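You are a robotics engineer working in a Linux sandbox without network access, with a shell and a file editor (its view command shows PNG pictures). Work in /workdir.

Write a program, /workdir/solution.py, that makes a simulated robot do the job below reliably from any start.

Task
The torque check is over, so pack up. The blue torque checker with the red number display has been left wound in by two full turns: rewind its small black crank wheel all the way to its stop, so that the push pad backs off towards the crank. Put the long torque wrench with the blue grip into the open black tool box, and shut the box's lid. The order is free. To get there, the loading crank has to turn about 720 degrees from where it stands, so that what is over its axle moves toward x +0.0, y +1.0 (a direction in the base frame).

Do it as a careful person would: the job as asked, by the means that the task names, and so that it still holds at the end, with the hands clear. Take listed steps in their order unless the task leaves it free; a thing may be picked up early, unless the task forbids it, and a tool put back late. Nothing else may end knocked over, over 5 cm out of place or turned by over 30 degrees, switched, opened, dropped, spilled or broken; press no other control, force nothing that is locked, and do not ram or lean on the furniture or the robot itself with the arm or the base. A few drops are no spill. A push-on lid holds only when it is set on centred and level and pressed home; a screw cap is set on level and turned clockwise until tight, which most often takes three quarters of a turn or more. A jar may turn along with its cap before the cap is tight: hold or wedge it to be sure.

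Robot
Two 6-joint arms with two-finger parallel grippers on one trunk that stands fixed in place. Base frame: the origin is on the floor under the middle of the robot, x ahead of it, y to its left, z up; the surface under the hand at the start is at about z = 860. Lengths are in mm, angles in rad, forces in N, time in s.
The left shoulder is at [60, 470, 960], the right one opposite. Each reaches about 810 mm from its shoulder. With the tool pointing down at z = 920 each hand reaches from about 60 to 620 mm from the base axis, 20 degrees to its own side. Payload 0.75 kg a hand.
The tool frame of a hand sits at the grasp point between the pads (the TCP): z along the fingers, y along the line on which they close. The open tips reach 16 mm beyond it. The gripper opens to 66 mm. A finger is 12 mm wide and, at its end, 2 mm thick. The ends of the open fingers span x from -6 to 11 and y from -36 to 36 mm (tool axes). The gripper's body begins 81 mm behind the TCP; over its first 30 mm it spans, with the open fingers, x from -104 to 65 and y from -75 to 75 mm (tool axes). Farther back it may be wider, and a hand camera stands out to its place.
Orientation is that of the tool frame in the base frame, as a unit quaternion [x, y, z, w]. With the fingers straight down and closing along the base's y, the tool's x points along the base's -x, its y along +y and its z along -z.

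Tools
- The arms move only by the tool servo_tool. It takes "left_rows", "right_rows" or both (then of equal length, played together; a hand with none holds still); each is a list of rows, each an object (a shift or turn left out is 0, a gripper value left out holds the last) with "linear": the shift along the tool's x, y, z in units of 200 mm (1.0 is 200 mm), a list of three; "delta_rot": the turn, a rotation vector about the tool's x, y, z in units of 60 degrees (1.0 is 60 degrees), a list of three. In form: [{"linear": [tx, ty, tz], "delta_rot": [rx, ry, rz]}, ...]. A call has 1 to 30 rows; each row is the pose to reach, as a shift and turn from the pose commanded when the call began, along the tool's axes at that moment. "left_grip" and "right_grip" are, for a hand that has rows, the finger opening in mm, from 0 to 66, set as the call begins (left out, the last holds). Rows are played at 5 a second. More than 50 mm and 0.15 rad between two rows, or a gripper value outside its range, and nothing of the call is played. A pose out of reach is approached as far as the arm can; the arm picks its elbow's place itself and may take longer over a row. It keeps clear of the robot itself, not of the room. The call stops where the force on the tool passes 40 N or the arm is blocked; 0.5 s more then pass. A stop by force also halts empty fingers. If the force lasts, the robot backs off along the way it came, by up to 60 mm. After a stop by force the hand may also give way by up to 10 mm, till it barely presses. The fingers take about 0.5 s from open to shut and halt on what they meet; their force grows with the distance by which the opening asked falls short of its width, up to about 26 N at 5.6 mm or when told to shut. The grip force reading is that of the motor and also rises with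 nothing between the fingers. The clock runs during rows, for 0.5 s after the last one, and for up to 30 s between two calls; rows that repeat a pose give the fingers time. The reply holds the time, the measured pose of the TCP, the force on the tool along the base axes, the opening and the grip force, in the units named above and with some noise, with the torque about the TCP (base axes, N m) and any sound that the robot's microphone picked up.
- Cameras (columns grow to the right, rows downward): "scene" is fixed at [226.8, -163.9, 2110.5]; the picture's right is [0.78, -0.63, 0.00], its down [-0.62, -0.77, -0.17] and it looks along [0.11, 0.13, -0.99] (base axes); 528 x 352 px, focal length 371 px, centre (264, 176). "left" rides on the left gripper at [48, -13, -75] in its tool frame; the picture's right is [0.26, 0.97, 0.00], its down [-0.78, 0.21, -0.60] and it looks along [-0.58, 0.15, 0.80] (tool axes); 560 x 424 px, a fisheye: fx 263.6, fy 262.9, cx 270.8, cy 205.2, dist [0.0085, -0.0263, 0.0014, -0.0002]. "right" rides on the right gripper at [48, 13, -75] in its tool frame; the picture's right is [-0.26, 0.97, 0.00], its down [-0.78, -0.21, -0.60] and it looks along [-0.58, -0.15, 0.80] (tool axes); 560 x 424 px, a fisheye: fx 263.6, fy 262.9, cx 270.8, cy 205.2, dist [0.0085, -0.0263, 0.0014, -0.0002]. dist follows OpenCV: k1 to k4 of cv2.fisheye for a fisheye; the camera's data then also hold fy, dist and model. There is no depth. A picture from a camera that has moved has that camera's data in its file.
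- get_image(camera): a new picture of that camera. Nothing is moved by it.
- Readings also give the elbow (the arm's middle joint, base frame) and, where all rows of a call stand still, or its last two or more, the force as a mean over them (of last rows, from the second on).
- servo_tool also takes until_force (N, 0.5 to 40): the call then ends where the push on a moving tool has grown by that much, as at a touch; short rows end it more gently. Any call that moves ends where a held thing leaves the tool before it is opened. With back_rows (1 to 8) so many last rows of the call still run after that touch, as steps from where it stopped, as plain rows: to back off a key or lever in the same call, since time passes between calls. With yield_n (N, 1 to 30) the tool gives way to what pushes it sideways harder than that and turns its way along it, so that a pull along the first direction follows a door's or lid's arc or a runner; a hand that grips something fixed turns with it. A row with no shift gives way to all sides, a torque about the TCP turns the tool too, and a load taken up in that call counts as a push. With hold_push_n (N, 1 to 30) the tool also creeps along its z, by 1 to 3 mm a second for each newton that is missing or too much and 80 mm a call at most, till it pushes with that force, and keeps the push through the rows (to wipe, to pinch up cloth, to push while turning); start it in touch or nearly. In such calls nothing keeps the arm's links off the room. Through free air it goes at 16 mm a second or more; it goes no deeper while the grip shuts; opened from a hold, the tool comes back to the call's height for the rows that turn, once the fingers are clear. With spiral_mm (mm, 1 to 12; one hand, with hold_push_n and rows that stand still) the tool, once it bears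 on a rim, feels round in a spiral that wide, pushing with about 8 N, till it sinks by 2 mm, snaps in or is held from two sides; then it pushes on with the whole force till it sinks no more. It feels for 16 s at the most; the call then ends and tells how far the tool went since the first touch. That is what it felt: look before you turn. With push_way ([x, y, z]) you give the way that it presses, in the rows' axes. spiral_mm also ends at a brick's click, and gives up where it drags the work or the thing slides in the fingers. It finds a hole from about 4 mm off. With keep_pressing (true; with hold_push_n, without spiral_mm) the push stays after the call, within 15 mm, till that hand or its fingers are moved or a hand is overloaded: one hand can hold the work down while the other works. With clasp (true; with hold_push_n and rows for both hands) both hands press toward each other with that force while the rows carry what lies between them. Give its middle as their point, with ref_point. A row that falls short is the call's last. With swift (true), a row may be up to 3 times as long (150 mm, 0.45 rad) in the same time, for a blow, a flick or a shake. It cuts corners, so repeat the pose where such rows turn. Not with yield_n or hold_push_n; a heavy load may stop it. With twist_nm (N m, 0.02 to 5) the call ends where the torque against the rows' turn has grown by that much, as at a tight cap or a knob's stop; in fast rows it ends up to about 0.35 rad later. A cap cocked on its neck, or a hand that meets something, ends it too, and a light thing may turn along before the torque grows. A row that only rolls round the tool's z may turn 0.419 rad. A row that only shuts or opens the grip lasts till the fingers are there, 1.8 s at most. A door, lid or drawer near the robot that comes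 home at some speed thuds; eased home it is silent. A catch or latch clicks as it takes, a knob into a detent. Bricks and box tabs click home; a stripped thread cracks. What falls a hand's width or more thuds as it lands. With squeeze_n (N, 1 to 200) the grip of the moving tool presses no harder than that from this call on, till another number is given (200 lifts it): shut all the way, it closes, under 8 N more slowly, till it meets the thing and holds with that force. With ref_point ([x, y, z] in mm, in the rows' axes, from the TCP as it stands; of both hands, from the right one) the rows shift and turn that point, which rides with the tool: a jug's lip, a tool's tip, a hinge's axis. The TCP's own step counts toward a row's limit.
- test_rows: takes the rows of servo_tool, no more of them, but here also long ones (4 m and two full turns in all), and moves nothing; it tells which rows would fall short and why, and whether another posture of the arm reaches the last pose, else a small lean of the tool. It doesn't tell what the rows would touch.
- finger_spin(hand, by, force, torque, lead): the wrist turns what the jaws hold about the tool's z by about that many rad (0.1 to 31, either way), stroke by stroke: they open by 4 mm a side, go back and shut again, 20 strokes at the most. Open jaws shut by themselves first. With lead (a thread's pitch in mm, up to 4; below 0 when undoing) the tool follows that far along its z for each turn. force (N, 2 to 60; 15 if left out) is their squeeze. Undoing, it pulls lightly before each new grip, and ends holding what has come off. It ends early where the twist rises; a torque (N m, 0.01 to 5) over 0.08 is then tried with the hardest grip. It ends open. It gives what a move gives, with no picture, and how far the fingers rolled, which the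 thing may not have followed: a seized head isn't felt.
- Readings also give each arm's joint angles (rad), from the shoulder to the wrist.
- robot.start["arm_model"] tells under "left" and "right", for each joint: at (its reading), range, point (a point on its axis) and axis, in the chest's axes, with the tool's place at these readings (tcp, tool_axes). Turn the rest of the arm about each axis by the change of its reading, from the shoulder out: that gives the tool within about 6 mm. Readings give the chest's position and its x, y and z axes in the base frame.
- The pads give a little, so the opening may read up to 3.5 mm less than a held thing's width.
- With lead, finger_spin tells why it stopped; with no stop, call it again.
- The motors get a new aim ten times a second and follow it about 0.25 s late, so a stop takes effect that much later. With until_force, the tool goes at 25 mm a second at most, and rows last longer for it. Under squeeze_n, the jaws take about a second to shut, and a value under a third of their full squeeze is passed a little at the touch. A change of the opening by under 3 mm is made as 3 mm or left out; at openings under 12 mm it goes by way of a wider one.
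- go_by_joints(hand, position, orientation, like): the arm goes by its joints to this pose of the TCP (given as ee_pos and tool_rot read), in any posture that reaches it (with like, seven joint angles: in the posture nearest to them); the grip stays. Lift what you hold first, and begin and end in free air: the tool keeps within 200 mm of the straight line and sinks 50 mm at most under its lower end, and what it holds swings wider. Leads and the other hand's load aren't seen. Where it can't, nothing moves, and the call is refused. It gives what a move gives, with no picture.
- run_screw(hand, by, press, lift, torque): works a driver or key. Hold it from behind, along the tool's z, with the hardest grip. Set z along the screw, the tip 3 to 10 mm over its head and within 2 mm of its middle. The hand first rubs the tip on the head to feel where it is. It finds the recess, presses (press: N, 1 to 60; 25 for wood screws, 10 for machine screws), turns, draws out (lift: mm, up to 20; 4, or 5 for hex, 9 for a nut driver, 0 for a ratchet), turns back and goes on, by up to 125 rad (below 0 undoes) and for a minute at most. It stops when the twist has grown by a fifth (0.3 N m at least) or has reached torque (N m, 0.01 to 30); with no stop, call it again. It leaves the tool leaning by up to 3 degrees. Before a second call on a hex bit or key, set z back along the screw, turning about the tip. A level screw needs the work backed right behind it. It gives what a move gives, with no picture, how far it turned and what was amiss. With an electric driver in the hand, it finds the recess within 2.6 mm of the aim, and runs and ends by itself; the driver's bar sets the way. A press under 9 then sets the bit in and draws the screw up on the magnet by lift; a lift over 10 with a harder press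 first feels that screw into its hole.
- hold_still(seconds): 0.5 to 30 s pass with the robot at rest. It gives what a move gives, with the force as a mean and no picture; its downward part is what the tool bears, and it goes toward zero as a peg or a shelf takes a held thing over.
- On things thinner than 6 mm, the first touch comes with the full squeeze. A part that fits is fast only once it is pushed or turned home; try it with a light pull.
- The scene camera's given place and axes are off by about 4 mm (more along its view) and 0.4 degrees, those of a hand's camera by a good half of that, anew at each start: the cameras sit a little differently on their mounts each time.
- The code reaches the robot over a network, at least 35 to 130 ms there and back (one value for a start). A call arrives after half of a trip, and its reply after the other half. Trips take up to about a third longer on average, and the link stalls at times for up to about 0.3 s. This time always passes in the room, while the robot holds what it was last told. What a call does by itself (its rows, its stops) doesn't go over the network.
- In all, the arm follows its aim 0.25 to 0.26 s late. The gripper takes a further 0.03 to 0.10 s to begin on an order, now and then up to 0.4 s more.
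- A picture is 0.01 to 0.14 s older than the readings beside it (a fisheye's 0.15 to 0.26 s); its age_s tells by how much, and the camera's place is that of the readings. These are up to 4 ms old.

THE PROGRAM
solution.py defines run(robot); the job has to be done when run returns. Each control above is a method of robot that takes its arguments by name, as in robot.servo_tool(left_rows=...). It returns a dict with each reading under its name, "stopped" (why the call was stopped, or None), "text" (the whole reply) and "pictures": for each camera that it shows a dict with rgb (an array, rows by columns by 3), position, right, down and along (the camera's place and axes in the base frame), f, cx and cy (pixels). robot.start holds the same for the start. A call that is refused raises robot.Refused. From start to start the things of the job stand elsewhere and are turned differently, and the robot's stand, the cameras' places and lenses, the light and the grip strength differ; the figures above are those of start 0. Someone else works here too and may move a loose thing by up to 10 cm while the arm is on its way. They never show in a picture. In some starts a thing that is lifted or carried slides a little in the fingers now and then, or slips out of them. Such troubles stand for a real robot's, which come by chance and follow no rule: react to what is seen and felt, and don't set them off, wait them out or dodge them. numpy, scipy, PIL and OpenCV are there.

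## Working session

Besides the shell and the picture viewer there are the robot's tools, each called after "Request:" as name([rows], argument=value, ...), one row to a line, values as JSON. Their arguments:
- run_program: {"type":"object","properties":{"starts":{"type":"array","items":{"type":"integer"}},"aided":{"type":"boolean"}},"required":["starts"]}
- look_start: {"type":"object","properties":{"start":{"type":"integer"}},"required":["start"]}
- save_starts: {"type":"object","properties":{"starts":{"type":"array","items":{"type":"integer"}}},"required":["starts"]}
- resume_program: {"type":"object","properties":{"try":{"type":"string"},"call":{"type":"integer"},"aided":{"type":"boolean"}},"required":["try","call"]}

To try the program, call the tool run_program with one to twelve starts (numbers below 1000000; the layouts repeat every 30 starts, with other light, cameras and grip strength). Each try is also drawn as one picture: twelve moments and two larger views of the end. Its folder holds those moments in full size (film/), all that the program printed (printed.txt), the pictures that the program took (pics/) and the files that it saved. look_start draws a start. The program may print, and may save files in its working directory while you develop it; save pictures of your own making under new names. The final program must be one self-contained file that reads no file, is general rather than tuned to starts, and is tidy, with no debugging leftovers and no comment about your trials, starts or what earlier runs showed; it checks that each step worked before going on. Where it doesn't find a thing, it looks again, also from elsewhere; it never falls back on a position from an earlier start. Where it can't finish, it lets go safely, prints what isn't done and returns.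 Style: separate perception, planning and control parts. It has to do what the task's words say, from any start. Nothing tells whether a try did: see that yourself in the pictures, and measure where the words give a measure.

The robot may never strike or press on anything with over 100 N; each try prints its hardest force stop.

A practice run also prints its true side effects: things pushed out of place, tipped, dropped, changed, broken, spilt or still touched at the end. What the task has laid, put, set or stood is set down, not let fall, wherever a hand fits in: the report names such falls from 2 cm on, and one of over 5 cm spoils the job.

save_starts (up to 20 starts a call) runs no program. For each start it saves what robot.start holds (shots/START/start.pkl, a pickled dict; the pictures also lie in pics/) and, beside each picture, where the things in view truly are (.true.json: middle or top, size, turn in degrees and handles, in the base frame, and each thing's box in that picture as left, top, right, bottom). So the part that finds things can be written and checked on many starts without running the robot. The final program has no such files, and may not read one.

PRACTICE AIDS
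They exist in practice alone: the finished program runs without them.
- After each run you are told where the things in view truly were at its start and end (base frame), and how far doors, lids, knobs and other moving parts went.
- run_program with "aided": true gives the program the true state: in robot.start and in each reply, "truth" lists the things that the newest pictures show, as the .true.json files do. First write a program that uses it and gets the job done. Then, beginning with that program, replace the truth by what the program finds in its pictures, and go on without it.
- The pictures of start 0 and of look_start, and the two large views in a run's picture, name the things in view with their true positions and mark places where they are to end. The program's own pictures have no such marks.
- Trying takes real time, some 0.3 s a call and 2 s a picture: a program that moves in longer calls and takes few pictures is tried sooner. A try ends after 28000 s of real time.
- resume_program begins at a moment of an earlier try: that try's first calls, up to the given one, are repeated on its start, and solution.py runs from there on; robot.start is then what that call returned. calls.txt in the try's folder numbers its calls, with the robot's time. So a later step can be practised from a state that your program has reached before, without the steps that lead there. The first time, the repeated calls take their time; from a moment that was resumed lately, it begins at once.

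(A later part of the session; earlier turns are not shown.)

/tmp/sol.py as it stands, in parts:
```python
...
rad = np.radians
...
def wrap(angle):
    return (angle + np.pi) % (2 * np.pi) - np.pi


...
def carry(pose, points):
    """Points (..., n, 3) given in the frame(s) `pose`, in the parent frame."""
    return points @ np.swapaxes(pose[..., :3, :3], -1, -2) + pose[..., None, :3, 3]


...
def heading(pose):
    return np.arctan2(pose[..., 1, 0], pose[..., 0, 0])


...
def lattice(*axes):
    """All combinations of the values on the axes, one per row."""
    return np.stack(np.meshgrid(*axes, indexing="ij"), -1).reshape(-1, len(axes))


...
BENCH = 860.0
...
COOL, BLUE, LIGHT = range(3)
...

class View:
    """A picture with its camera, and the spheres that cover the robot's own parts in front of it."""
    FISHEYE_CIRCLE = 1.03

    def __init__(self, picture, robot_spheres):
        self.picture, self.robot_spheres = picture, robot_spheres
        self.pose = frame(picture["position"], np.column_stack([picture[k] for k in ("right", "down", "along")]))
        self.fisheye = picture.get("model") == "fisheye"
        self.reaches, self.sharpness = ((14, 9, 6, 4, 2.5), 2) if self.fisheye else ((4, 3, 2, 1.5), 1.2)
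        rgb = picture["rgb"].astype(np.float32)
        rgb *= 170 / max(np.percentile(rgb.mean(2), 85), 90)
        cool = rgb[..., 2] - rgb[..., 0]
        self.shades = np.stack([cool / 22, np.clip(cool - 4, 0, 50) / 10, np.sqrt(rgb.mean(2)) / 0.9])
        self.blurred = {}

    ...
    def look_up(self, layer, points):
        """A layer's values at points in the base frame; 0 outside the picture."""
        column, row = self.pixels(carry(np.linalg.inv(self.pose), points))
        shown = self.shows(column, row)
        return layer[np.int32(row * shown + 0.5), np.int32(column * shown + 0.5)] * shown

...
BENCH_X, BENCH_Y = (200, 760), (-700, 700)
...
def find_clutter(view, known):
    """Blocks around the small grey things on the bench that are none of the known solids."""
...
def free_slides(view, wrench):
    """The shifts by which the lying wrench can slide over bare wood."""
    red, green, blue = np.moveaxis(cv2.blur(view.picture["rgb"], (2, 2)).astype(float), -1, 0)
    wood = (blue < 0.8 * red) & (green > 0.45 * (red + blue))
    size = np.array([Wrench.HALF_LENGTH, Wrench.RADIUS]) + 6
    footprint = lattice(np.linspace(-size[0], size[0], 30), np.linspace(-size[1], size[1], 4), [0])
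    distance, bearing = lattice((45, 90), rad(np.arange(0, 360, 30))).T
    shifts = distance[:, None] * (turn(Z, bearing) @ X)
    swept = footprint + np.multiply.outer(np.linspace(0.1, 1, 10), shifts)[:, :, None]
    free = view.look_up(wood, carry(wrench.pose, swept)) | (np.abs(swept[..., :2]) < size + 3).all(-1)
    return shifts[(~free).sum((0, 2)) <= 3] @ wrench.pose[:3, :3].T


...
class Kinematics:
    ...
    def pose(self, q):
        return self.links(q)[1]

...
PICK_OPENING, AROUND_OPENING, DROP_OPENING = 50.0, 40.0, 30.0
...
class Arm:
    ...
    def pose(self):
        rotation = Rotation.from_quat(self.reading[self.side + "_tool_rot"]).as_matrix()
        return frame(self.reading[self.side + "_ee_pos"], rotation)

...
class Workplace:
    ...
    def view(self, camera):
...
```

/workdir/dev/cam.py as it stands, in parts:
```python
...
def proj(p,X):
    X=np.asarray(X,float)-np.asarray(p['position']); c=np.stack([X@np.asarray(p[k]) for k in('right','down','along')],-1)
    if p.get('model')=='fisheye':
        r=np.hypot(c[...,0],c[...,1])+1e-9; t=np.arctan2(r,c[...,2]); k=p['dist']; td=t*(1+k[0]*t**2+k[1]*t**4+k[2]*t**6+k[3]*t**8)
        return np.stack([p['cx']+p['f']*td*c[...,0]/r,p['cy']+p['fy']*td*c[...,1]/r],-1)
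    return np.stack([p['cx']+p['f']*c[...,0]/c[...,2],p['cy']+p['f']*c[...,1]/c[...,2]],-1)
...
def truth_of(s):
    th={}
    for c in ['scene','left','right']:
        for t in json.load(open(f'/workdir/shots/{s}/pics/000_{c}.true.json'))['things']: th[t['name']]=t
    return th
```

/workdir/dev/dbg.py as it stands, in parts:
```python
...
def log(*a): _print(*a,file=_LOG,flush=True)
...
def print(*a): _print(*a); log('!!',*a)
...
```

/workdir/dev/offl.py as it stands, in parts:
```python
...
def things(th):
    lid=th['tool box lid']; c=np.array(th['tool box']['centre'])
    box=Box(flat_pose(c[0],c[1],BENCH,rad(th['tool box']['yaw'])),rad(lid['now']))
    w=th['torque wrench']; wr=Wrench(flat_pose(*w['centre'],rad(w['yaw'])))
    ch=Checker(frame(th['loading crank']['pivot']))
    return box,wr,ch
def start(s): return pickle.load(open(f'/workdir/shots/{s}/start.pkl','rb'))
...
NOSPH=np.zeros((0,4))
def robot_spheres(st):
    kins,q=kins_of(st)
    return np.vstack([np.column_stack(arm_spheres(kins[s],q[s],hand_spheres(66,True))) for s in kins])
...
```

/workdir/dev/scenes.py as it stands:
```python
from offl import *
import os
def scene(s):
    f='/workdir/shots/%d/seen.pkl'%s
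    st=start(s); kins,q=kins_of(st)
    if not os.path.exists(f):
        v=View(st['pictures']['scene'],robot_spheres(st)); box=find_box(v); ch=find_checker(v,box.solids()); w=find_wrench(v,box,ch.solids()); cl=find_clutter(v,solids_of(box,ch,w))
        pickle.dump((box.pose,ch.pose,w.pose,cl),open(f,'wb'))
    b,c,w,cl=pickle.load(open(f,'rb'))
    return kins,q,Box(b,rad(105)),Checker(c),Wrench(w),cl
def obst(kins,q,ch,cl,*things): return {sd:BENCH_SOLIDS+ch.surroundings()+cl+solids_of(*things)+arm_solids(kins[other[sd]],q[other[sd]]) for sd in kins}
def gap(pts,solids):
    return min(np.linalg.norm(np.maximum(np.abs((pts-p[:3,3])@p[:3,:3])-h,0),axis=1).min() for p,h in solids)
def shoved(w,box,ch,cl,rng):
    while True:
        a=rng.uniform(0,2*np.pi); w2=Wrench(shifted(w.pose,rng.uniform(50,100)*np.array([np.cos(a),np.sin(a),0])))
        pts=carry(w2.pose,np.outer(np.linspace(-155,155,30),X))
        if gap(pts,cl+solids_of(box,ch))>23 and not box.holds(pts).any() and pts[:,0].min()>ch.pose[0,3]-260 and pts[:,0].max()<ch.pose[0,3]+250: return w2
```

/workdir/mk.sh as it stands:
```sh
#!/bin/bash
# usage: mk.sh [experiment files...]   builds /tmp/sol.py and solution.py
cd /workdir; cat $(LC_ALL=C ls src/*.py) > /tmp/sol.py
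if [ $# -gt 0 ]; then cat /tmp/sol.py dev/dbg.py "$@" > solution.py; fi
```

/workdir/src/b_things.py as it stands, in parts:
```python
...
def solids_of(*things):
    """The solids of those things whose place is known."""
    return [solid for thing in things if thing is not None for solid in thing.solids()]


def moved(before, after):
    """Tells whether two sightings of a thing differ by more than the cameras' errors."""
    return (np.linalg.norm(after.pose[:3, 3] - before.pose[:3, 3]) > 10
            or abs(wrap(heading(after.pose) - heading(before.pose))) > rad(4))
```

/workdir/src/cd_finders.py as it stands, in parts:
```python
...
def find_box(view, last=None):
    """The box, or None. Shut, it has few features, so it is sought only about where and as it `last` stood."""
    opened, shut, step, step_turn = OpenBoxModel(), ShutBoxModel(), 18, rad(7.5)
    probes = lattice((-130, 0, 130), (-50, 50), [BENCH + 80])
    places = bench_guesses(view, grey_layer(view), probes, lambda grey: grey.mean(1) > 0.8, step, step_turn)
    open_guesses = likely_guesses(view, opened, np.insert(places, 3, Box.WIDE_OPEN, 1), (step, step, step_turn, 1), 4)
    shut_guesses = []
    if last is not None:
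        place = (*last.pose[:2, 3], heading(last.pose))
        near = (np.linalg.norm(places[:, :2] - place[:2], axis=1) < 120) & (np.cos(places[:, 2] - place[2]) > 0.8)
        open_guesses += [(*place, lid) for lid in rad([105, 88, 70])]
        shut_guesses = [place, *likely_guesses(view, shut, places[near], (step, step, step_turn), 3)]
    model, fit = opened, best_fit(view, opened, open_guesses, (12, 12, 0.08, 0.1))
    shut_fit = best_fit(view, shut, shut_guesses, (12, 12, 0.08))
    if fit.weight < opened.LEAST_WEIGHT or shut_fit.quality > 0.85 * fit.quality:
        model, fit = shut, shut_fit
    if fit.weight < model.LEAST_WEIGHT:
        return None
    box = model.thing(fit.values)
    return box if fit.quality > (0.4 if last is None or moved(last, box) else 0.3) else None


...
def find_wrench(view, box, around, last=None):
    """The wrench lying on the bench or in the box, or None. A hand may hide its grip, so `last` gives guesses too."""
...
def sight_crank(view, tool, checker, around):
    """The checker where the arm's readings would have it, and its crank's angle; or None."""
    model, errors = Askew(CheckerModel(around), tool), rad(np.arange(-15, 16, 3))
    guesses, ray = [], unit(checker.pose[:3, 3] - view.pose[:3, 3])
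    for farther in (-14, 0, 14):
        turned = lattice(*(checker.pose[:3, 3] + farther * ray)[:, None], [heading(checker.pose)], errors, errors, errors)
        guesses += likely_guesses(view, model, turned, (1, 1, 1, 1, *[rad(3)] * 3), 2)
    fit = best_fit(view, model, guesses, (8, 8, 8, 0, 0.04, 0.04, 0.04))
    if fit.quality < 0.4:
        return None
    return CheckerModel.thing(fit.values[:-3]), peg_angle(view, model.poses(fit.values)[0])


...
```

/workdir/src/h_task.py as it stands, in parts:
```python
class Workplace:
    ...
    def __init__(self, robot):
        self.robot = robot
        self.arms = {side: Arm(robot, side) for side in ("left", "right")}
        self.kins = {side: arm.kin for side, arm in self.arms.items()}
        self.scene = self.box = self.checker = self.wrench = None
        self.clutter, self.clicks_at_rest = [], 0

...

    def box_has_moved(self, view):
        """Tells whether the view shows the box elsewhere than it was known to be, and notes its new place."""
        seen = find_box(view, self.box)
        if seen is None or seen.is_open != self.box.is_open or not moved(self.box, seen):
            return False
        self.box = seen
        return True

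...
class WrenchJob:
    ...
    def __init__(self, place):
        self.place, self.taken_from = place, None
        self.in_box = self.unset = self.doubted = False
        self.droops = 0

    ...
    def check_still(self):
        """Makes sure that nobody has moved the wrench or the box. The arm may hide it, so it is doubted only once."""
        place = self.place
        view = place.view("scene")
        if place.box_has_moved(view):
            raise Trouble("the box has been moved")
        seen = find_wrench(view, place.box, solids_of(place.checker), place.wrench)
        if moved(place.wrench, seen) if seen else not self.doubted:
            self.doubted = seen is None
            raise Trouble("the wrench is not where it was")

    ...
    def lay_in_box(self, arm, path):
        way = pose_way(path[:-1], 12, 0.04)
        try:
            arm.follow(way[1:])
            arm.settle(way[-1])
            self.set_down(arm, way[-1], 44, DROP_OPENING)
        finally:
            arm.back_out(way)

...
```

View /workdir/v/a.png

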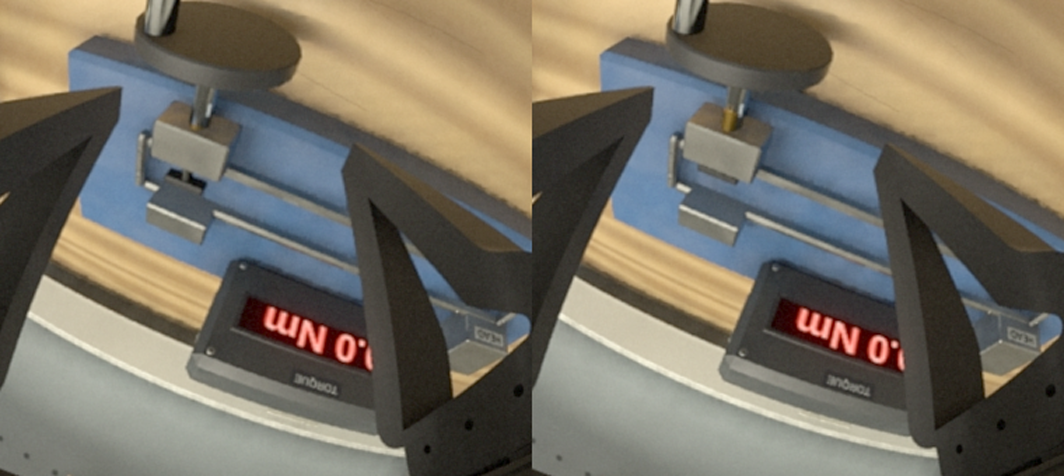

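```bash
cd /workdir; python - <<'E'
def sub(p,a,b):
    s=open(p).read(); assert s.count(a)==1,(p,a,s.count(a)); open(p,'w').write(s.replace(a,b))
s=open('src/b_things.py').read()
s=s[:s.index('def moved(')]+'''def alike(one, other):
    """Tells whether two sightings of a thing (None where it was not seen) agree within the cameras' errors."""
    if one is None or other is None:
        return one is other
    return (np.linalg.norm(one.pose[:3, 3] - other.pose[:3, 3]) < 12
            and abs(wrap(heading(one.pose) - heading(other.pose))) < rad(6))
'''
open('src/b_things.py','w').write(s)
sub('src/cd_finders.py',"(0.4 if last is None or moved(last, box) else 0.3)","(0.3 if alike(last, box) else 0.4)")
sub('src/cd_finders.py',"if fit.quality < 0.4:","if fit.quality < 0.35:")
p='src/h_task.py'
sub(p,"self.clutter, self.clicks_at_rest = [], 0","self.clutter, self.doubts, self.clicks_at_rest = [], [], 0")
sub(p,'''    def box_has_moved(self, view):''','''    def casts_doubt(self, known, seen):
        """Tells whether a sighting belies a thing's known place. An arm in view can mislead, so a repeat does not."""
        if alike(known, seen) or any(alike(known, place) and alike(seen, sighting) for place, sighting in self.doubts):
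            return False
        self.doubts.append((known, seen))
        return True

    def box_has_moved(self, view):''')
sub(p,"or not moved(self.box, seen):","or not self.casts_doubt(self.box, seen):")
sub(p,"self.in_box = self.unset = self.doubted = False","self.in_box = self.unset = False")
sub(p,'''"""Makes sure that nobody has moved the wrench or the box. The arm may hide it, so it is doubted only once."""''','''"""Makes sure that nobody has moved the wrench or the box."""''')
sub(p,'''        seen = find_wrench(view, place.box, solids_of(place.checker), place.wrench)
        if moved(place.wrench, seen) if seen else not self.doubted:
            self.doubted = seen is None
''','''        if place.casts_doubt(place.wrench, find_wrench(view, place.box, solids_of(place.checker), place.wrench)):
''')
sub(p,"way[-1], 44, DROP_OPENING","way[-1], 56, DROP_OPENING")
E
grep -n "moved(" src/*; ./mk.sh dev/none.py
```

```text
src/h_task.py:71:    def box_has_moved(self, view):
src/h_task.py:148:        if place.box_has_moved(view):
src/h_task.py:250:            sighted = not place.box_has_moved(view)
src/h_task.py:317:        if place.box_has_moved(place.view("scene")):
```

Request:
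save_starts(starts=[90,91,92,93,94,95,96,97,98,99,100,101,102,103,104,105,106,107,108,109])

```text
shots/90: start.pkl, pics/000_scene.true.json, pics/000_right.true.json, pics/000_left.true.json
shots/91: start.pkl, pics/000_scene.true.json, pics/000_right.true.json, pics/000_left.true.json
shots/92: start.pkl, pics/000_scene.true.json, pics/000_right.true.json, pics/000_left.true.json
shots/93: start.pkl, pics/000_scene.true.json, pics/000_right.true.json, pics/000_left.true.json
shots/94: start.pkl, pics/000_scene.true.json, pics/000_right.true.json, pics/000_left.true.json
shots/95: start.pkl, pics/000_scene.true.json, pics/000_right.true.json, pics/000_left.true.json
shots/96: start.pkl, pics/000_scene.true.json, pics/000_right.true.json, pics/000_left.true.json
shots/97: start.pkl, pics/000_scene.true.json, pics/000_right.true.json, pics/000_left.true.json
shots/98: start.pkl, pics/000_scene.true.json, pics/000_right.true.json, pics/000_left.true.json
shots/99: start.pkl, pics/000_scene.true.json, pics/000_right.true.json, pics/000_left.true.json
shots/100: start.pkl, pics/000_scene.true.json, pics/000_right.true.json, pics/000_left.true.json
shots/101: start.pkl, pics/000_scene.true.json, pics/000_right.true.json, pics/000_left.true.json
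shots/102: start.pkl, pics/000_scene.true.json, pics/000_right.true.json, pics/000_left.true.json
shots/103: start.pkl, pics/000_scene.true.json, pics/000_right.true.json, pics/000_left.true.json
shots/104: start.pkl, pics/000_scene.true.json, pics/000_right.true.json, pics/000_left.true.json
shots/105: start.pkl, pics/000_scene.true.json, pics/000_right.true.json, pics/000_left.true.json
shots/106: start.pkl, pics/000_scene.true.json, pics/000_right.true.json, pics/000_left.true.json
shots/107: start.pkl, pics/000_scene.true.json, pics/000_right.true.json, pics/000_left.true.json
shots/108: start.pkl, pics/000_scene.true.json, pics/000_right.true.json, pics/000_left.true.json
shots/109: start.pkl, pics/000_scene.true.json, pics/000_right.true.json, pics/000_left.true.json
```

```bash
cd /workdir; cat dev/t_find.py; cat dev/cam.py | head -30
```

```text
from offl import *
ims=[]
for s in map(int,sys.argv[1:]):
    st=start(s); th=truth_of(s); box,wr,ch=things(th); v=View(st['pictures']['scene'],robot_spheres(st)); t=time.time()
    b=find_box(v); t1=time.time(); c=find_checker(v,b.solids()); t2=time.time(); w=find_wrench(v,b,c.solids() if c else []); t3=time.time()
    E=lambda a,b: None if a is None else np.r_[a.pose[:2,3]-b.pose[:2,3],np.degrees(wrap(heading(a.pose)-heading(b.pose)))].round(1)
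    qb=rated(v,OpenBoxModel(),np.r_[b.pose[:2,3],heading(b.pose),b.lid]); qc=rated(v,CheckerModel(b.solids()),np.r_[c.pose[:3,3],heading(c.pose)]) if c else Fit(0,0,0)
    cl=find_clutter(v,b.solids()+(c.solids() if c else [])+blocks(w.pose,(-166,166,-13,13,-13,13)))
    bat=np.array(th['tool battery']['centre']) if 'tool battery' in th else np.zeros(3)
    print(s,'box',E(b,box),'%.0f q%.2f'%(np.degrees(b.lid),qb.quality),'chk',E(c,ch),'w%.0f q%.2f'%(qc.weight,qc.quality),'wr',E(w,wr),'t %.1f %.1f %.1f'%(t1-t,t2-t1,t3-t2),[((p[:2,3]-bat[:2]).round().tolist(),(2*h[:2]).round().tolist()) for p,h in cl])
import numpy as np, cv2, json
def load(path):
    p=json.load(open(path[:-4]+'.json')); p['rgb']=cv2.imread(path)[:,:,::-1].copy(); return p
def proj(p,X):
    X=np.asarray(X,float)-np.asarray(p['position']); c=np.stack([X@np.asarray(p[k]) for k in('right','down','along')],-1)
    if p.get('model')=='fisheye':
        r=np.hypot(c[...,0],c[...,1])+1e-9; t=np.arctan2(r,c[...,2]); k=p['dist']; td=t*(1+k[0]*t**2+k[1]*t**4+k[2]*t**6+k[3]*t**8)
        return np.stack([p['cx']+p['f']*td*c[...,0]/r,p['cy']+p['fy']*td*c[...,1]/r],-1)
    return np.stack([p['cx']+p['f']*c[...,0]/c[...,2],p['cy']+p['f']*c[...,1]/c[...,2]],-1)
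def warp(p,origin,u,v,ur,vr,res):
    a=np.arange(ur[0],ur[1],res); b=np.arange(vr[0],vr[1],res)
    X=np.asarray(origin,float)+a[None,:,None]*np.asarray(u,float)+b[:,None,None]*np.asarray(v,float)
    m=proj(p,X).astype(np.float32)
    return cv2.remap(np.ascontiguousarray(p['rgb'][:,:,::-1]),m[...,0],m[...,1],cv2.INTER_CUBIC)
def grid(im,ur,vr,res,step,col=(0,255,255)):
    ov=im.copy()
    for a in np.arange(np.ceil(ur[0]/step)*step,ur[1],step):
        x=int(round((a-ur[0])/res)); cv2.line(ov,(x,0),(x,im.shape[0]),col,1)
    for b in np.arange(np.ceil(vr[0]/step)*step,vr[1],step):
        y=int(round((b-vr[0])/res)); cv2.line(ov,(0,y),(im.shape[1],y),col,1)
    im=cv2.addWeighted(ov,0.25,im,0.75,0)
    for a in np.arange(np.ceil(ur[0]/step)*step,ur[1],step):
        cv2.putText(im,str(int(a)),(int((a-ur[0])/res)-8,10),0,0.33,(0,0,255),1)
    for b in np.arange(np.ceil(vr[0]/step)*step,vr[1],step):
        cv2.putText(im,str(int(b)),(0,int((b-vr[0])/res)+4),0,0.33,(0,0,255),1)
    return im
def gamma(im,g): return (255*(im/255.)**g).astype(np.uint8)
def truth_of(s):
    th={}
    for c in ['scene','left','right']:
```

Request:
save_starts(starts=[120,121,122,123,124,125,126,127,128,129,130,131,132,133,134,135,136,137,138,139])

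```text
shots/120: start.pkl, pics/000_scene.true.json, pics/000_right.true.json, pics/000_left.true.json
shots/121: start.pkl, pics/000_scene.true.json, pics/000_right.true.json, pics/000_left.true.json
shots/122: start.pkl, pics/000_scene.true.json, pics/000_right.true.json, pics/000_left.true.json
shots/123: start.pkl, pics/000_scene.true.json, pics/000_right.true.json, pics/000_left.true.json
shots/124: start.pkl, pics/000_scene.true.json, pics/000_right.true.json, pics/000_left.true.json
shots/125: start.pkl, pics/000_scene.true.json, pics/000_right.true.json, pics/000_left.true.json
shots/126: start.pkl, pics/000_scene.true.json, pics/000_right.true.json, pics/000_left.true.json
shots/127: start.pkl, pics/000_scene.true.json, pics/000_right.true.json, pics/000_left.true.json
shots/128: start.pkl, pics/000_scene.true.json, pics/000_right.true.json, pics/000_left.true.json
shots/129: start.pkl, pics/000_scene.true.json, pics/000_right.true.json, pics/000_left.true.json
shots/130: start.pkl, pics/000_scene.true.json, pics/000_right.true.json, pics/000_left.true.json
shots/131: start.pkl, pics/000_scene.true.json, pics/000_right.true.json, pics/000_left.true.json
shots/132: start.pkl, pics/000_scene.true.json, pics/000_right.true.json, pics/000_left.true.json
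shots/133: start.pkl, pics/000_scene.true.json, pics/000_right.true.json, pics/000_left.true.json
shots/134: start.pkl, pics/000_scene.true.json, pics/000_right.true.json, pics/000_left.true.json
shots/135: start.pkl, pics/000_scene.true.json, pics/000_right.true.json, pics/000_left.true.json
shots/136: start.pkl, pics/000_scene.true.json, pics/000_right.true.json, pics/000_left.true.json
shots/137: start.pkl, pics/000_scene.true.json, pics/000_right.true.json, pics/000_left.true.json
shots/138: start.pkl, pics/000_scene.true.json, pics/000_right.true.json, pics/000_left.true.json
shots/139: start.pkl, pics/000_scene.true.json, pics/000_right.true.json, pics/000_left.true.json
```

```bash
cd /workdir; cat > dev/t_find2.py <<'E'
from offl import *
import sol
def wq(fn,*a):
    fits=[]; bf=sol.best_fit
    sol.best_fit=lambda *a:(fits.append(bf(*a)),fits[-1])[1]
    r=fn(*a); sol.best_fit=bf
    return r,fits[0]
for s in map(int,sys.argv[1:]):
    st=start(s); th=truth_of(s); box,wr,ch=things(th); v=View(st['pictures']['scene'],robot_spheres(st))
    b,fb=wq(find_box,v); c,fc=wq(find_checker,v,solids_of(b)); w,fw=wq(find_wrench,v,b or box,solids_of(c))
    E=lambda a,b: None if a is None else '%.0f/%.0f'%(np.linalg.norm(a.pose[:2,3]-b.pose[:2,3]),np.degrees(wrap(heading(a.pose)-heading(b.pose))))
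    cl=find_clutter(v,solids_of(b,c,w))
    bat=np.array(th['tool battery']['centre']) if 'tool battery' in th else np.zeros(3)
    d=[(round(np.linalg.norm(p[:2,3]-bat[:2])),(2*h[:2]).round().astype(int).tolist()) for p,h in cl]
    print(s,'box',E(b,box),'q%.2f'%fb.quality,'chk',E(c,ch),'q%.2f'%fc.quality,'wr',E(w,wr),'q%.2f'%fw.quality,len(d),min(d,default=None),flush=True)
E
cd dev; (python t_find2.py $(seq 90 109) > /tmp/a.txt &  python t_find2.py $(seq 120 139) > /tmp/b.txt; wait); paste /tmp/a.txt /tmp/b.txt
```

```text
90 box 10/-1 q0.71 chk 11/-0 q0.63 wr 9/-1 q0.56 1 (16, [36, 48])	120 box 9/-0 q0.65 chk 9/-0 q0.62 wr 8/0 q0.55 1 (6, [66, 48])
91 box 8/1 q0.70 chk 8/0 q0.60 wr 8/1 q0.64 1 (16, [66, 42])	121 box 1/-0 q0.61 chk 7/-0 q0.62 wr 3/0 q0.65 1 (3, [66, 42])
92 box 9/0 q0.61 chk 10/-0 q0.66 wr 7/-0 q0.55 3 (2, [72, 48])	122 box 8/1 q0.57 chk 9/0 q0.50 wr 10/1 q0.52 5 (16, [78, 42])
93 box 5/0 q0.58 chk 8/-0 q0.56 wr 1/1 q0.51 1 (9, [60, 42])	123 box 8/-0 q0.63 chk 14/-1 q0.60 wr 4/0 q0.56 1 (6, [66, 48])
94 box None q0.18 chk 8/-0 q0.61 wr 4/1 q0.53 3 (5, [54, 36])	124 box 7/-1 q0.61 chk 10/-0 q0.65 wr 12/-0 q0.66 3 (8, [36, 42])
95 box 5/-0 q0.57 chk 4/-0 q0.54 wr 6/2 q0.52 1 (6, [66, 60])	125 box 2/0 q0.57 chk 2/0 q0.57 wr 2/1 q0.63 1 (8, [66, 48])
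96 box 3/0 q0.62 chk 5/0 q0.49 wr 4/-1 q0.48 1 (4, [60, 60])	126 box 16/-0 q0.59 chk 22/-1 q0.56 wr 14/1 q0.55 1 (14, [66, 48])
97 box 6/0 q0.63 chk 6/-0 q0.64 wr 8/1 q0.59 2 (6, [66, 42])	127 box 6/0 q0.64 chk 5/-0 q0.65 wr 8/-0 q0.60 1 (6, [66, 42])
98 box 9/-0 q0.50 chk 7/-1 q0.65 wr 13/-1 q0.55 1 (8, [60, 42])	128 box 4/-1 q0.63 chk 5/-0 q0.52 wr 7/2 q0.50 1 (3, [60, 54])
99 box 14/0 q0.61 chk 15/-0 q0.61 wr 16/-1 q0.57 3 (11, [60, 42])	129 box 5/0 q0.60 chk 6/-1 q0.63 wr 6/-2 q0.57 3 (18, [36, 42])
100 box 10/-0 q0.56 chk 10/-0 q0.66 wr 9/0 q0.63 3 (10, [60, 42])	130 box 10/-0 q0.64 chk 17/-0 q0.66 wr 6/0 q0.63 3 (11, [60, 42])
101 box 0/0 q0.57 chk 5/-0 q0.64 wr 5/-1 q0.65 2 (11, [66, 42])	131 box 8/0 q0.46 chk 9/0 q0.63 wr 8/-0 q0.63 3 (12, [60, 42])
102 box 7/-0 q0.64 chk 4/-0 q0.60 wr 8/2 q0.53 1 (7, [60, 48])	132 box 17/-0 q0.62 chk 21/-0 q0.59 wr 20/1 q0.56 2 (20, [66, 42])
103 box 2/-1 q0.63 chk 6/-1 q0.61 wr 6/0 q0.59 1 (2, [66, 48])	133 box 8/-1 q0.66 chk 11/-0 q0.62 wr 13/0 q0.63 1 (15, [72, 48])
104 box 4/-0 q0.63 chk 7/-0 q0.59 wr 3/-1 q0.62 0 None	134 box 7/0 q0.60 chk 8/-0 q0.61 wr 7/1 q0.56 1 (10, [24, 42])
105 box 5/0 q0.64 chk 7/0 q0.56 wr 4/0 q0.61 1 (4, [66, 60])	135 box 5/0 q0.56 chk 7/-0 q0.60 wr 4/-0 q0.61 1 (4, [72, 48])
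106 box 11/0 q0.74 chk 13/-0 q0.60 wr 10/-1 q0.55 1 (16, [66, 48])	136 box 5/0 q0.61 chk 9/-0 q0.59 wr 4/-1 q0.54 1 (7, [66, 42])
107 box 10/-0 q0.58 chk 10/-0 q0.65 wr 9/1 q0.61 3 (10, [66, 42])	137 box 6/1 q0.57 chk 5/1 q0.56 wr 5/-1 q0.55 4 (9, [66, 42])
108 box 6/1 q0.59 chk 4/0 q0.60 wr 6/2 q0.49 3 (4, [60, 36])	138 box 14/0 q0.61 chk 15/0 q0.64 wr 17/2 q0.58 2 (17, [66, 42])
109 box 16/-0 q0.63 chk 20/-1 q0.63 wr 15/-1 q0.55 1 (12, [66, 48])	139 box 15/-0 q0.69 chk 17/-0 q0.62 wr 14/1 q0.51 1 (7, [66, 42])
```

```bash
cd /workdir; cat > dev/t_grey.py <<'E'
from offl import *
import os
for s in [s for s in range(140) if os.path.exists('/workdir/shots/%d'%s)]:
    st=start(s); th=truth_of(s); box,wr,ch=things(th); v=View(st['pictures']['scene'],NOSPH)
    pr=carry(box.pose,lattice(np.linspace(-130,130,9),(-50,0,50),[80])); c=v.look_up(v.shades[COOL],pr)
    bat=np.array(th['tool battery']['centre']); cb=v.look_up(v.shades[COOL],bat+lattice((-10,0,10),(-10,0,10),[20]))
    cells=lattice(np.arange(*BENCH_X,10),np.arange(*BENCH_Y,10),[BENCH]); a=v.look_up(v.shades[COOL]+100,cells); a=a[a>50]-100
    plate=v.look_up(v.shades[COOL],carry(ch.pose,lattice((60,190),(-90,-45),[-17])))
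    wood=v.look_up(v.shades[COOL],carry(wr.pose,lattice((-100,-50,0,50),(-30,30),[-13])))
    print(s,'box %.1f %.1f %.1f bat %.1f wood %.1f plate %.1f | p20 %.1f'%(*np.percentile(c,[10,50,90]),np.median(cb),np.median(wood),np.median(plate),np.percentile(a,20)))
E
cd dev; python t_grey.py | paste - - 
```

```text
0 box -0.3 -0.3 -0.2 bat 0.0 wood -3.1 plate 3.3 | p20 -3.7	1 box -1.1 -1.0 -0.9 bat -0.7 wood -4.1 plate 2.3 | p20 -4.5
2 box -0.3 -0.2 -0.2 bat 0.1 wood -3.4 plate 3.2 | p20 -3.7	3 box -1.0 -0.9 -0.8 bat -0.6 wood -4.4 plate 2.5 | p20 -4.7
4 box -0.5 -0.3 -0.2 bat -0.1 wood -3.5 plate 3.0 | p20 -3.7	5 box -0.9 -0.8 -0.7 bat -0.5 wood -3.8 plate -0.1 | p20 -4.1
6 box -0.8 -0.7 -0.6 bat -0.4 wood -3.8 plate -0.2 | p20 -4.3	7 box -0.0 0.0 0.1 bat 0.2 wood -2.9 plate 3.6 | p20 -3.2
8 box -0.1 -0.0 0.0 bat 0.4 wood -3.1 plate 1.9 | p20 -3.2	9 box -0.8 -0.7 -0.5 bat -0.4 wood -4.2 plate 2.7 | p20 -4.6
10 box -0.4 -0.3 -0.3 bat -0.0 wood -3.2 plate 3.3 | p20 -3.7	11 box -0.9 -0.8 -0.7 bat -0.6 wood -4.0 plate 2.4 | p20 -4.3
12 box -1.1 -1.0 -0.9 bat -0.6 wood -4.3 plate 2.7 | p20 -4.5	13 box -0.5 -0.4 -0.4 bat -0.2 wood -3.7 plate 2.4 | p20 -4.0
14 box -0.1 0.0 0.0 bat 0.3 wood -2.8 plate 3.5 | p20 -3.5	15 box 0.2 0.3 0.4 bat 0.7 wood -2.3 plate 2.0 | p20 -2.9
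16 box -0.1 -0.0 0.0 bat 0.2 wood -2.7 plate 3.4 | p20 -3.3	17 box -1.2 -1.1 -1.0 bat -1.0 wood -4.1 plate 2.3 | p20 -4.4
18 box -0.8 -0.8 -0.7 bat -0.6 wood -4.1 plate 2.2 | p20 -4.3	19 box -0.8 -0.8 -0.7 bat -0.5 wood -4.0 plate 2.6 | p20 -4.2
90 box -0.6 -0.5 -0.4 bat -0.2 wood -3.5 plate 2.8 | p20 -3.7	91 box -0.6 -0.5 -0.4 bat -0.2 wood -3.4 plate 3.0 | p20 -4.0
92 box -0.1 -0.1 0.0 bat 0.2 wood -3.2 plate 3.4 | p20 -3.6	93 box -1.3 -1.2 -1.1 bat -0.8 wood -4.8 plate 2.2 | p20 -5.2
94 box -1.6 -1.5 -1.4 bat -1.4 wood -5.1 plate 1.9 | p20 -5.5	95 box -0.6 -0.5 -0.4 bat -0.1 wood -3.9 plate 1.3 | p20 -4.0
96 box -1.3 -1.2 -1.1 bat -0.7 wood -4.4 plate -0.3 | p20 -4.8	97 box -0.1 -0.1 0.0 bat 0.2 wood -2.9 plate 3.4 | p20 -3.4
98 box -0.6 -0.6 -0.5 bat -0.3 wood -4.0 plate 1.8 | p20 -3.9	99 box -1.0 -0.9 -0.8 bat -0.7 wood -4.7 plate 2.5 | p20 -4.8
100 box -0.2 -0.2 -0.1 bat 0.1 wood -3.3 plate 3.4 | p20 -3.7	101 box -0.4 -0.3 -0.2 bat 0.0 wood -3.1 plate 3.3 | p20 -3.3
102 box -0.8 -0.7 -0.6 bat -0.4 wood -3.8 plate 2.9 | p20 -4.3	103 box -0.2 -0.2 -0.1 bat 0.1 wood -3.3 plate 2.8 | p20 -3.7
104 box -0.5 -0.4 -0.3 bat -0.2 wood -3.7 plate 2.8 | p20 -4.2	105 box -0.4 -0.3 -0.2 bat -0.0 wood -3.3 plate 3.3 | p20 -4.0
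106 box -0.8 -0.8 -0.7 bat -0.5 wood -4.3 plate 3.0 | p20 -4.4	107 box -0.5 -0.4 -0.3 bat -0.2 wood -3.7 plate 3.2 | p20 -4.0
108 box -1.3 -1.2 -1.1 bat -1.0 wood -4.8 plate 1.7 | p20 -4.9	109 box -0.5 -0.5 -0.4 bat -0.1 wood -3.2 plate 3.2 | p20 -3.7
120 box -0.7 -0.6 -0.5 bat -0.4 wood -3.6 plate 2.9 | p20 -4.1	121 box -0.6 -0.5 -0.4 bat -0.2 wood -3.9 plate 2.9 | p20 -4.0
122 box -0.6 -0.4 -0.3 bat -0.2 wood -3.4 plate 0.9 | p20 -3.8	123 box -0.8 -0.7 -0.7 bat -0.4 wood -3.9 plate 2.8 | p20 -4.4
124 box -0.7 -0.6 -0.4 bat -0.3 wood -4.0 plate 3.1 | p20 -4.2	125 box -0.3 -0.3 -0.2 bat 0.1 wood -3.3 plate 0.1 | p20 -3.6
126 box -0.7 -0.7 -0.6 bat -0.3 wood -3.4 plate -0.4 | p20 -4.0	127 box -0.7 -0.6 -0.5 bat -0.3 wood -3.8 plate 3.0 | p20 -4.2
128 box -1.2 -1.0 -0.8 bat -0.6 wood -4.4 plate -0.5 | p20 -4.6	129 box -0.9 -0.8 -0.7 bat -0.5 wood -4.5 plate 2.8 | p20 -4.6
130 box -0.7 -0.6 -0.6 bat -0.4 wood -3.6 plate 3.0 | p20 -4.1	131 box -0.7 -0.6 -0.5 bat -0.4 wood -4.4 plate 2.8 | p20 -4.5
132 box -0.9 -0.8 -0.8 bat -0.5 wood -4.4 plate 2.8 | p20 -4.3	133 box -0.3 -0.3 -0.2 bat 0.0 wood -3.4 plate 3.2 | p20 -3.7
134 box -0.3 -0.3 -0.2 bat 0.0 wood -3.1 plate 3.5 | p20 -3.7	135 box 0.2 0.2 0.3 bat 0.5 wood -2.2 plate 2.8 | p20 -2.6
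136 box -0.6 -0.6 -0.5 bat -0.3 wood -3.6 plate 2.6 | p20 -4.0	137 box -0.5 -0.4 -0.3 bat -0.1 wood -3.2 plate 1.0 | p20 -3.5
138 box -0.4 -0.4 -0.3 bat -0.2 wood -3.8 plate 2.9 | p20 -3.9	139 box -0.7 -0.6 -0.5 bat -0.3 wood -3.7 plate 3.0 | p20 -4.2
```

```bash
cd /workdir; python - <<'E'
import cv2,numpy as np
cv2.imwrite('v/a.png',np.vstack([np.hstack([cv2.imread('shots/%d/pics/000_scene.png'%s) for s in r]) for r in ((94,104),(131,122))]))
E
```

```text
(no output)
```

View /workdir/v/a.png

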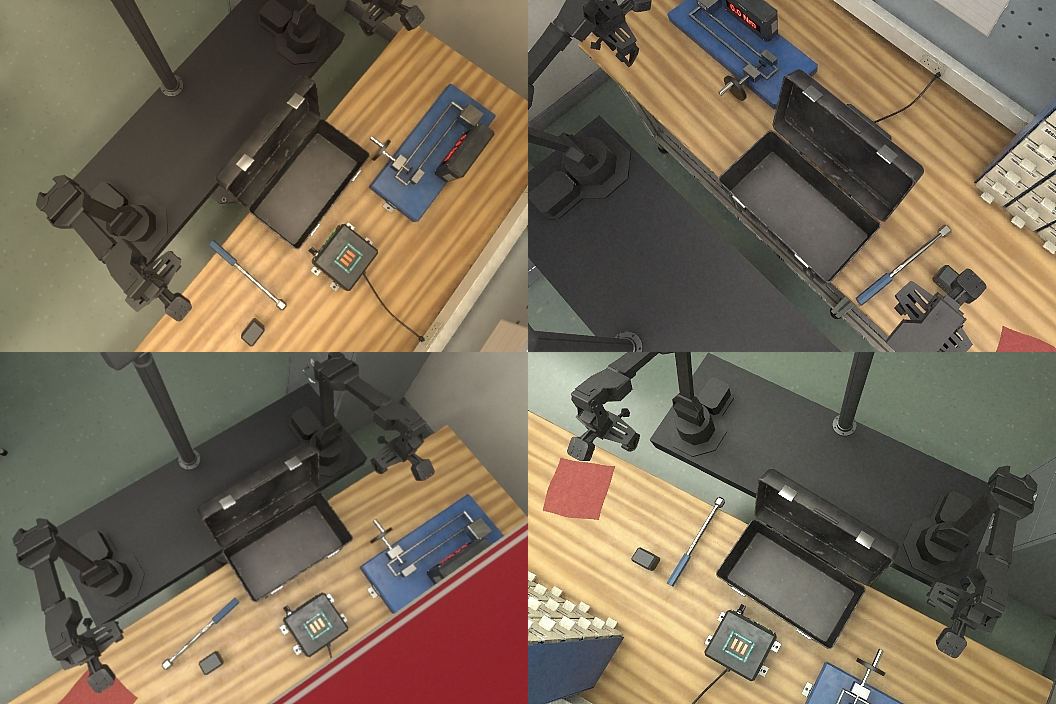

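```bash
cd /workdir; cat > dev/t_grey2.py <<'E'
from offl import *
import os
R=[]
def cast(rgb):
    red,green,blue=np.moveaxis(cv2.blur(rgb,(3,3))+1.0,-1,0)
    ratio=blue/red
    g=(ratio>0.7)&(ratio<1.25)&(red>25)&(red<240)
    return np.median(ratio[g]),g.mean()
for s in [s for s in range(140) if os.path.exists('/workdir/shots/%d'%s)]:
    st=start(s); th=truth_of(s); box,wr,ch=things(th); v=View(st['pictures']['scene'],NOSPH)
    rgb=v.picture['rgb']; k,m=cast(rgb); f=rgb+1.0; ratio=f[...,2]/f[...,0]
    pr=carry(box.pose,lattice(np.linspace(-130,130,9),(-50,0,50),[80])); c=v.look_up(ratio,pr)
    wood=v.look_up(ratio,carry(wr.pose,lattice((-100,-50,0,50),(-30,30),[-13])))
    R.append((s,k,m,np.median(c),np.median(c)/k,np.median(wood),np.median(wood)/k,*cast(st['pictures']['left']['rgb']),*cast(st['pictures']['right']['rgb'])))
R=np.array(R); print(R.min(0),R.max(0),R.std(0),sep='\n'); print(R[np.argsort(R[:,3])][[0,1,2,3,-3,-2,-1]])
E
cd dev; python t_grey2.py
```

```text
[0.   0.77 0.6  0.75 0.92 0.52 0.62 0.75 0.4  0.79 0.29]
[139.     1.11   0.78   1.05   0.99   0.74   0.69   1.03   0.65   0.97   0.6 ]
[51.32  0.07  0.05  0.06  0.02  0.05  0.02  0.06  0.05  0.05  0.07]
[[ 94.     0.77   0.65   0.75   0.98   0.53   0.68   0.81   0.59   0.83   0.46]
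 [ 17.     0.86   0.72   0.8    0.93   0.59   0.69   0.88   0.57   0.85   0.52]
 [108.     0.84   0.7    0.8    0.95   0.54   0.64   0.84   0.55   0.85   0.41]
 [ 96.     0.82   0.6    0.8    0.97   0.52   0.64   0.81   0.59   0.8    0.31]
 [ 14.     1.04   0.64   1.     0.96   0.69   0.66   1.     0.53   0.95   0.55]
 [135.     1.07   0.73   1.04   0.98   0.74   0.69   0.85   0.55   0.83   0.45]
 [ 15.     1.11   0.77   1.05   0.95   0.74   0.66   0.98   0.59   0.86   0.51]]
```

```bash
cd /workdir; cp /tmp/sol.py /tmp/sol_old.py; python - <<'E'
def sub(p,a,b):
    s=open(p).read(); assert s.count(a)==1,(p,a,s.count(a)); open(p,'w').write(s.replace(a,b))
p='src/c_perception.py'
sub(p,'''class View:
''','''def white_balanced(rgb):
    """The picture without its colour cast, which shows on the many grey things in a view of the whole scene."""
    red, _, blue = np.moveaxis(cv2.blur(rgb, (3, 3)) + 1, -1, 0)
    ratios, cast = (blue / red)[(red > 25) & (red < 240)], 0.94
    for tolerance in (0.3, 0.15):
        cast = np.median(np.append(ratios[np.abs(np.log(ratios / cast)) < tolerance], cast))
    return rgb * np.float32([cast ** 0.5, 1, cast ** -0.5])


class View:
''')
sub(p,'''        rgb *= 170 / max(np.percentile(rgb.mean(2), 85), 90)
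''','''        rgb = rgb if self.fisheye else white_balanced(rgb)
        self.rgb = rgb = rgb * np.float32(170 / max(np.percentile(rgb.mean(2), 85), 90))
''')
sub('src/cd_finders.py','cv2.blur(view.picture["rgb"], (2, 2)).astype(float)','cv2.blur(view.rgb, (2, 2))')
E
./mk.sh; cd dev; python t_grey.py | awk '{print $4,$7,$9}' | python -c "
import sys,numpy as np; a=np.loadtxt(sys.stdin); print(a.min(0),a.max(0))"; (python t_find2.py $(seq 90 109) $(seq 0 9) > /tmp/a.txt &  python t_find2.py $(seq 120 139) $(seq 10 19) > /tmp/b.txt; wait); paste /tmp/a.txt /tmp/b.txt
```

```text
[-0.4 -0.2 -3.8] [-0.1  0.3 -2.7]
90 box 10/-1 q0.71 chk 12/-0 q0.63 wr 10/-1 q0.57 4 (19, [42, 48])	120 box 9/-0 q0.65 chk 9/-0 q0.62 wr 6/-0 q0.54 1 (6, [66, 48])
91 box 8/1 q0.69 chk 7/0 q0.61 wr 7/0 q0.65 1 (13, [66, 48])	121 box 1/-0 q0.61 chk 7/-0 q0.62 wr 3/1 q0.66 1 (3, [66, 42])
92 box 9/0 q0.61 chk 10/-0 q0.66 wr 7/-1 q0.54 3 (2, [72, 48])	122 box 8/1 q0.55 chk 9/0 q0.49 wr 10/2 q0.55 5 (16, [78, 42])
93 box 5/0 q0.56 chk 9/-0 q0.59 wr 3/1 q0.63 2 (9, [60, 42])	123 box 8/-1 q0.62 chk 14/-1 q0.60 wr 4/1 q0.60 4 (6, [66, 48])
94 box 5/-0 q0.54 chk 8/-0 q0.64 wr 3/0 q0.70 3 (7, [66, 42])	124 box 7/-1 q0.59 chk 10/-0 q0.66 wr 12/-0 q0.68 3 (8, [36, 42])
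95 box 5/-0 q0.56 chk 3/-0 q0.55 wr 6/2 q0.56 1 (6, [66, 60])	125 box 2/0 q0.57 chk 2/0 q0.57 wr 2/2 q0.62 1 (8, [66, 48])
96 box 3/0 q0.59 chk 5/0 q0.52 wr 1/1 q0.56 1 (4, [66, 60])	126 box 16/-0 q0.57 chk 21/-1 q0.57 wr 15/1 q0.59 1 (14, [66, 48])
97 box 6/0 q0.65 chk 6/-0 q0.64 wr 8/1 q0.53 2 (6, [66, 42])	127 box 6/0 q0.63 chk 5/-0 q0.65 wr 10/1 q0.61 1 (6, [66, 42])
98 box 9/-0 q0.50 chk 7/-1 q0.64 wr 14/-1 q0.56 1 (8, [60, 42])	128 box 5/-1 q0.61 chk 5/-0 q0.54 wr 7/2 q0.55 1 (3, [60, 66])
99 box 15/0 q0.59 chk 14/-0 q0.64 wr 16/-1 q0.62 3 (11, [60, 42])	129 box 5/0 q0.59 chk 6/-1 q0.65 wr 5/-2 q0.61 3 (18, [36, 42])
100 box 10/-0 q0.56 chk 10/-0 q0.66 wr 9/0 q0.62 3 (10, [60, 42])	130 box 11/-1 q0.61 chk 16/-0 q0.66 wr 4/1 q0.65 3 (11, [60, 42])
101 box 1/0 q0.57 chk 4/-0 q0.64 wr 5/-1 q0.64 2 (11, [66, 42])	131 box 8/0 q0.45 chk 9/0 q0.64 wr 9/-0 q0.67 3 (12, [60, 42])
102 box 7/-0 q0.62 chk 4/-0 q0.61 wr 9/2 q0.56 1 (8, [66, 48])	132 box 17/-0 q0.60 chk 21/-0 q0.61 wr 20/2 q0.59 3 (18, [72, 48])
103 box 2/-1 q0.64 chk 6/-1 q0.60 wr 4/0 q0.58 1 (2, [66, 48])	133 box 8/-1 q0.66 chk 11/-0 q0.62 wr 13/0 q0.62 1 (15, [72, 48])
104 box 4/-0 q0.62 chk 6/-0 q0.60 wr 2/-0 q0.66 1 (22, [24, 24])	134 box 7/0 q0.60 chk 8/-0 q0.61 wr 7/1 q0.56 1 (13, [30, 42])
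105 box 5/0 q0.63 chk 6/0 q0.57 wr 5/0 q0.61 1 (2, [66, 66])	135 box 5/0 q0.57 chk 7/-0 q0.60 wr 4/0 q0.59 1 (4, [66, 48])
106 box 11/0 q0.72 chk 13/-0 q0.60 wr 11/0 q0.59 1 (13, [66, 54])	136 box 5/0 q0.60 chk 9/-0 q0.60 wr 4/-1 q0.58 1 (4, [66, 48])
107 box 10/-0 q0.57 chk 10/-0 q0.65 wr 9/0 q0.65 3 (11, [66, 48])	137 box 6/1 q0.57 chk 5/1 q0.56 wr 5/-1 q0.56 4 (9, [66, 42])
108 box 6/1 q0.55 chk 4/0 q0.64 wr 8/1 q0.58 3 (4, [60, 36])	138 box 14/0 q0.60 chk 15/0 q0.65 wr 16/2 q0.60 2 (17, [66, 42])
109 box 17/-0 q0.63 chk 20/-1 q0.63 wr 17/1 q0.58 1 (12, [66, 48])	139 box 15/-0 q0.68 chk 18/-0 q0.63 wr 13/0 q0.57 1 (7, [66, 42])
0 box 8/-0 q0.71 chk 12/-0 q0.62 wr 6/-1 q0.61 6 (9, [66, 42])	10 box 5/0 q0.61 chk 6/0 q0.64 wr 6/1 q0.57 3 (1, [66, 42])
1 box 5/0 q0.66 chk 11/-0 q0.60 wr 3/0 q0.65 1 (8, [66, 42])	11 box 11/1 q0.57 chk 12/0 q0.63 wr 7/-1 q0.58 2 (10, [60, 36])
2 box 2/0 q0.61 chk 3/-0 q0.64 wr 3/0 q0.52 2 (7, [48, 48])	12 box 5/0 q0.65 chk 7/0 q0.60 wr 7/-1 q0.56 1 (9, [66, 54])
3 box 8/-0 q0.49 chk 10/-1 q0.63 wr 7/-2 q0.62 2 (5, [60, 42])	13 box 2/0 q0.59 chk 1/-0 q0.62 wr 2/1 q0.61 1 (4, [66, 48])
4 box 3/-0 q0.58 chk 3/-0 q0.63 wr 9/1 q0.62 3 (7, [66, 42])	14 box 8/0 q0.65 chk 10/-0 q0.61 wr 8/1 q0.62 2 (4, [72, 48])
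5 box 7/-1 q0.54 chk 11/-1 q0.56 wr 2/2 q0.58 1 (3, [66, 48])	15 box 6/0 q0.57 chk 11/-0 q0.62 wr 5/1 q0.56 1 (7, [60, 42])
6 box 3/1 q0.54 chk 4/0 q0.56 wr 6/-0 q0.56 1 (4, [66, 60])	16 box 1/0 q0.62 chk 2/-0 q0.62 wr 2/-1 q0.57 1 (2, [66, 42])
7 box 15/0 q0.65 chk 12/-0 q0.61 wr 17/1 q0.59 4 (13, [72, 54])	17 box 1/-0 q0.61 chk 6/-0 q0.63 wr 5/-1 q0.61 3 (3, [54, 48])
8 box 4/-0 q0.56 chk 4/0 q0.63 wr 5/2 q0.56 2 (4, [60, 48])	18 box 6/0 q0.58 chk 4/-0 q0.64 wr 10/1 q0.60 2 (9, [66, 42])
9 box 8/0 q0.60 chk 7/-0 q0.66 wr 11/-1 q0.61 3 (7, [60, 42])	19 box 5/-0 q0.67 chk 9/-0 q0.62 wr 5/-1 q0.53 1 (7, [66, 42])
```

```bash
cd /workdir; sed -i 's/(0.3 if alike(last, box) else 0.4)/(0.3 if alike(last, box) else 0.36)/' src/cd_finders.py; ./mk.sh; rm shots/*/seen.pkl; cat > dev/t_41.py <<'E'
from scenes import *
from cam import proj
ims=[]
for s in (0,122,7,123):
    kins,q,box,ch,w,cl=scene(s); p=start(s)['pictures']['scene']; im=p['rgb'][:,:,::-1].copy()
    for pose,h in cl:
        c=carry(pose,np.array([(-1,-1,0),(1,-1,0),(1,1,0),(-1,1,0)])*h); cv2.polylines(im,[np.int32(proj(p,c))],True,(0,0,255),1)
    ims.append(im)
cv2.imwrite('/workdir/v/a.png',np.vstack([np.hstack(ims[:2]),np.hstack(ims[2:])]))
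E
cd dev; python t_41.py
```

```text
(no output)
```

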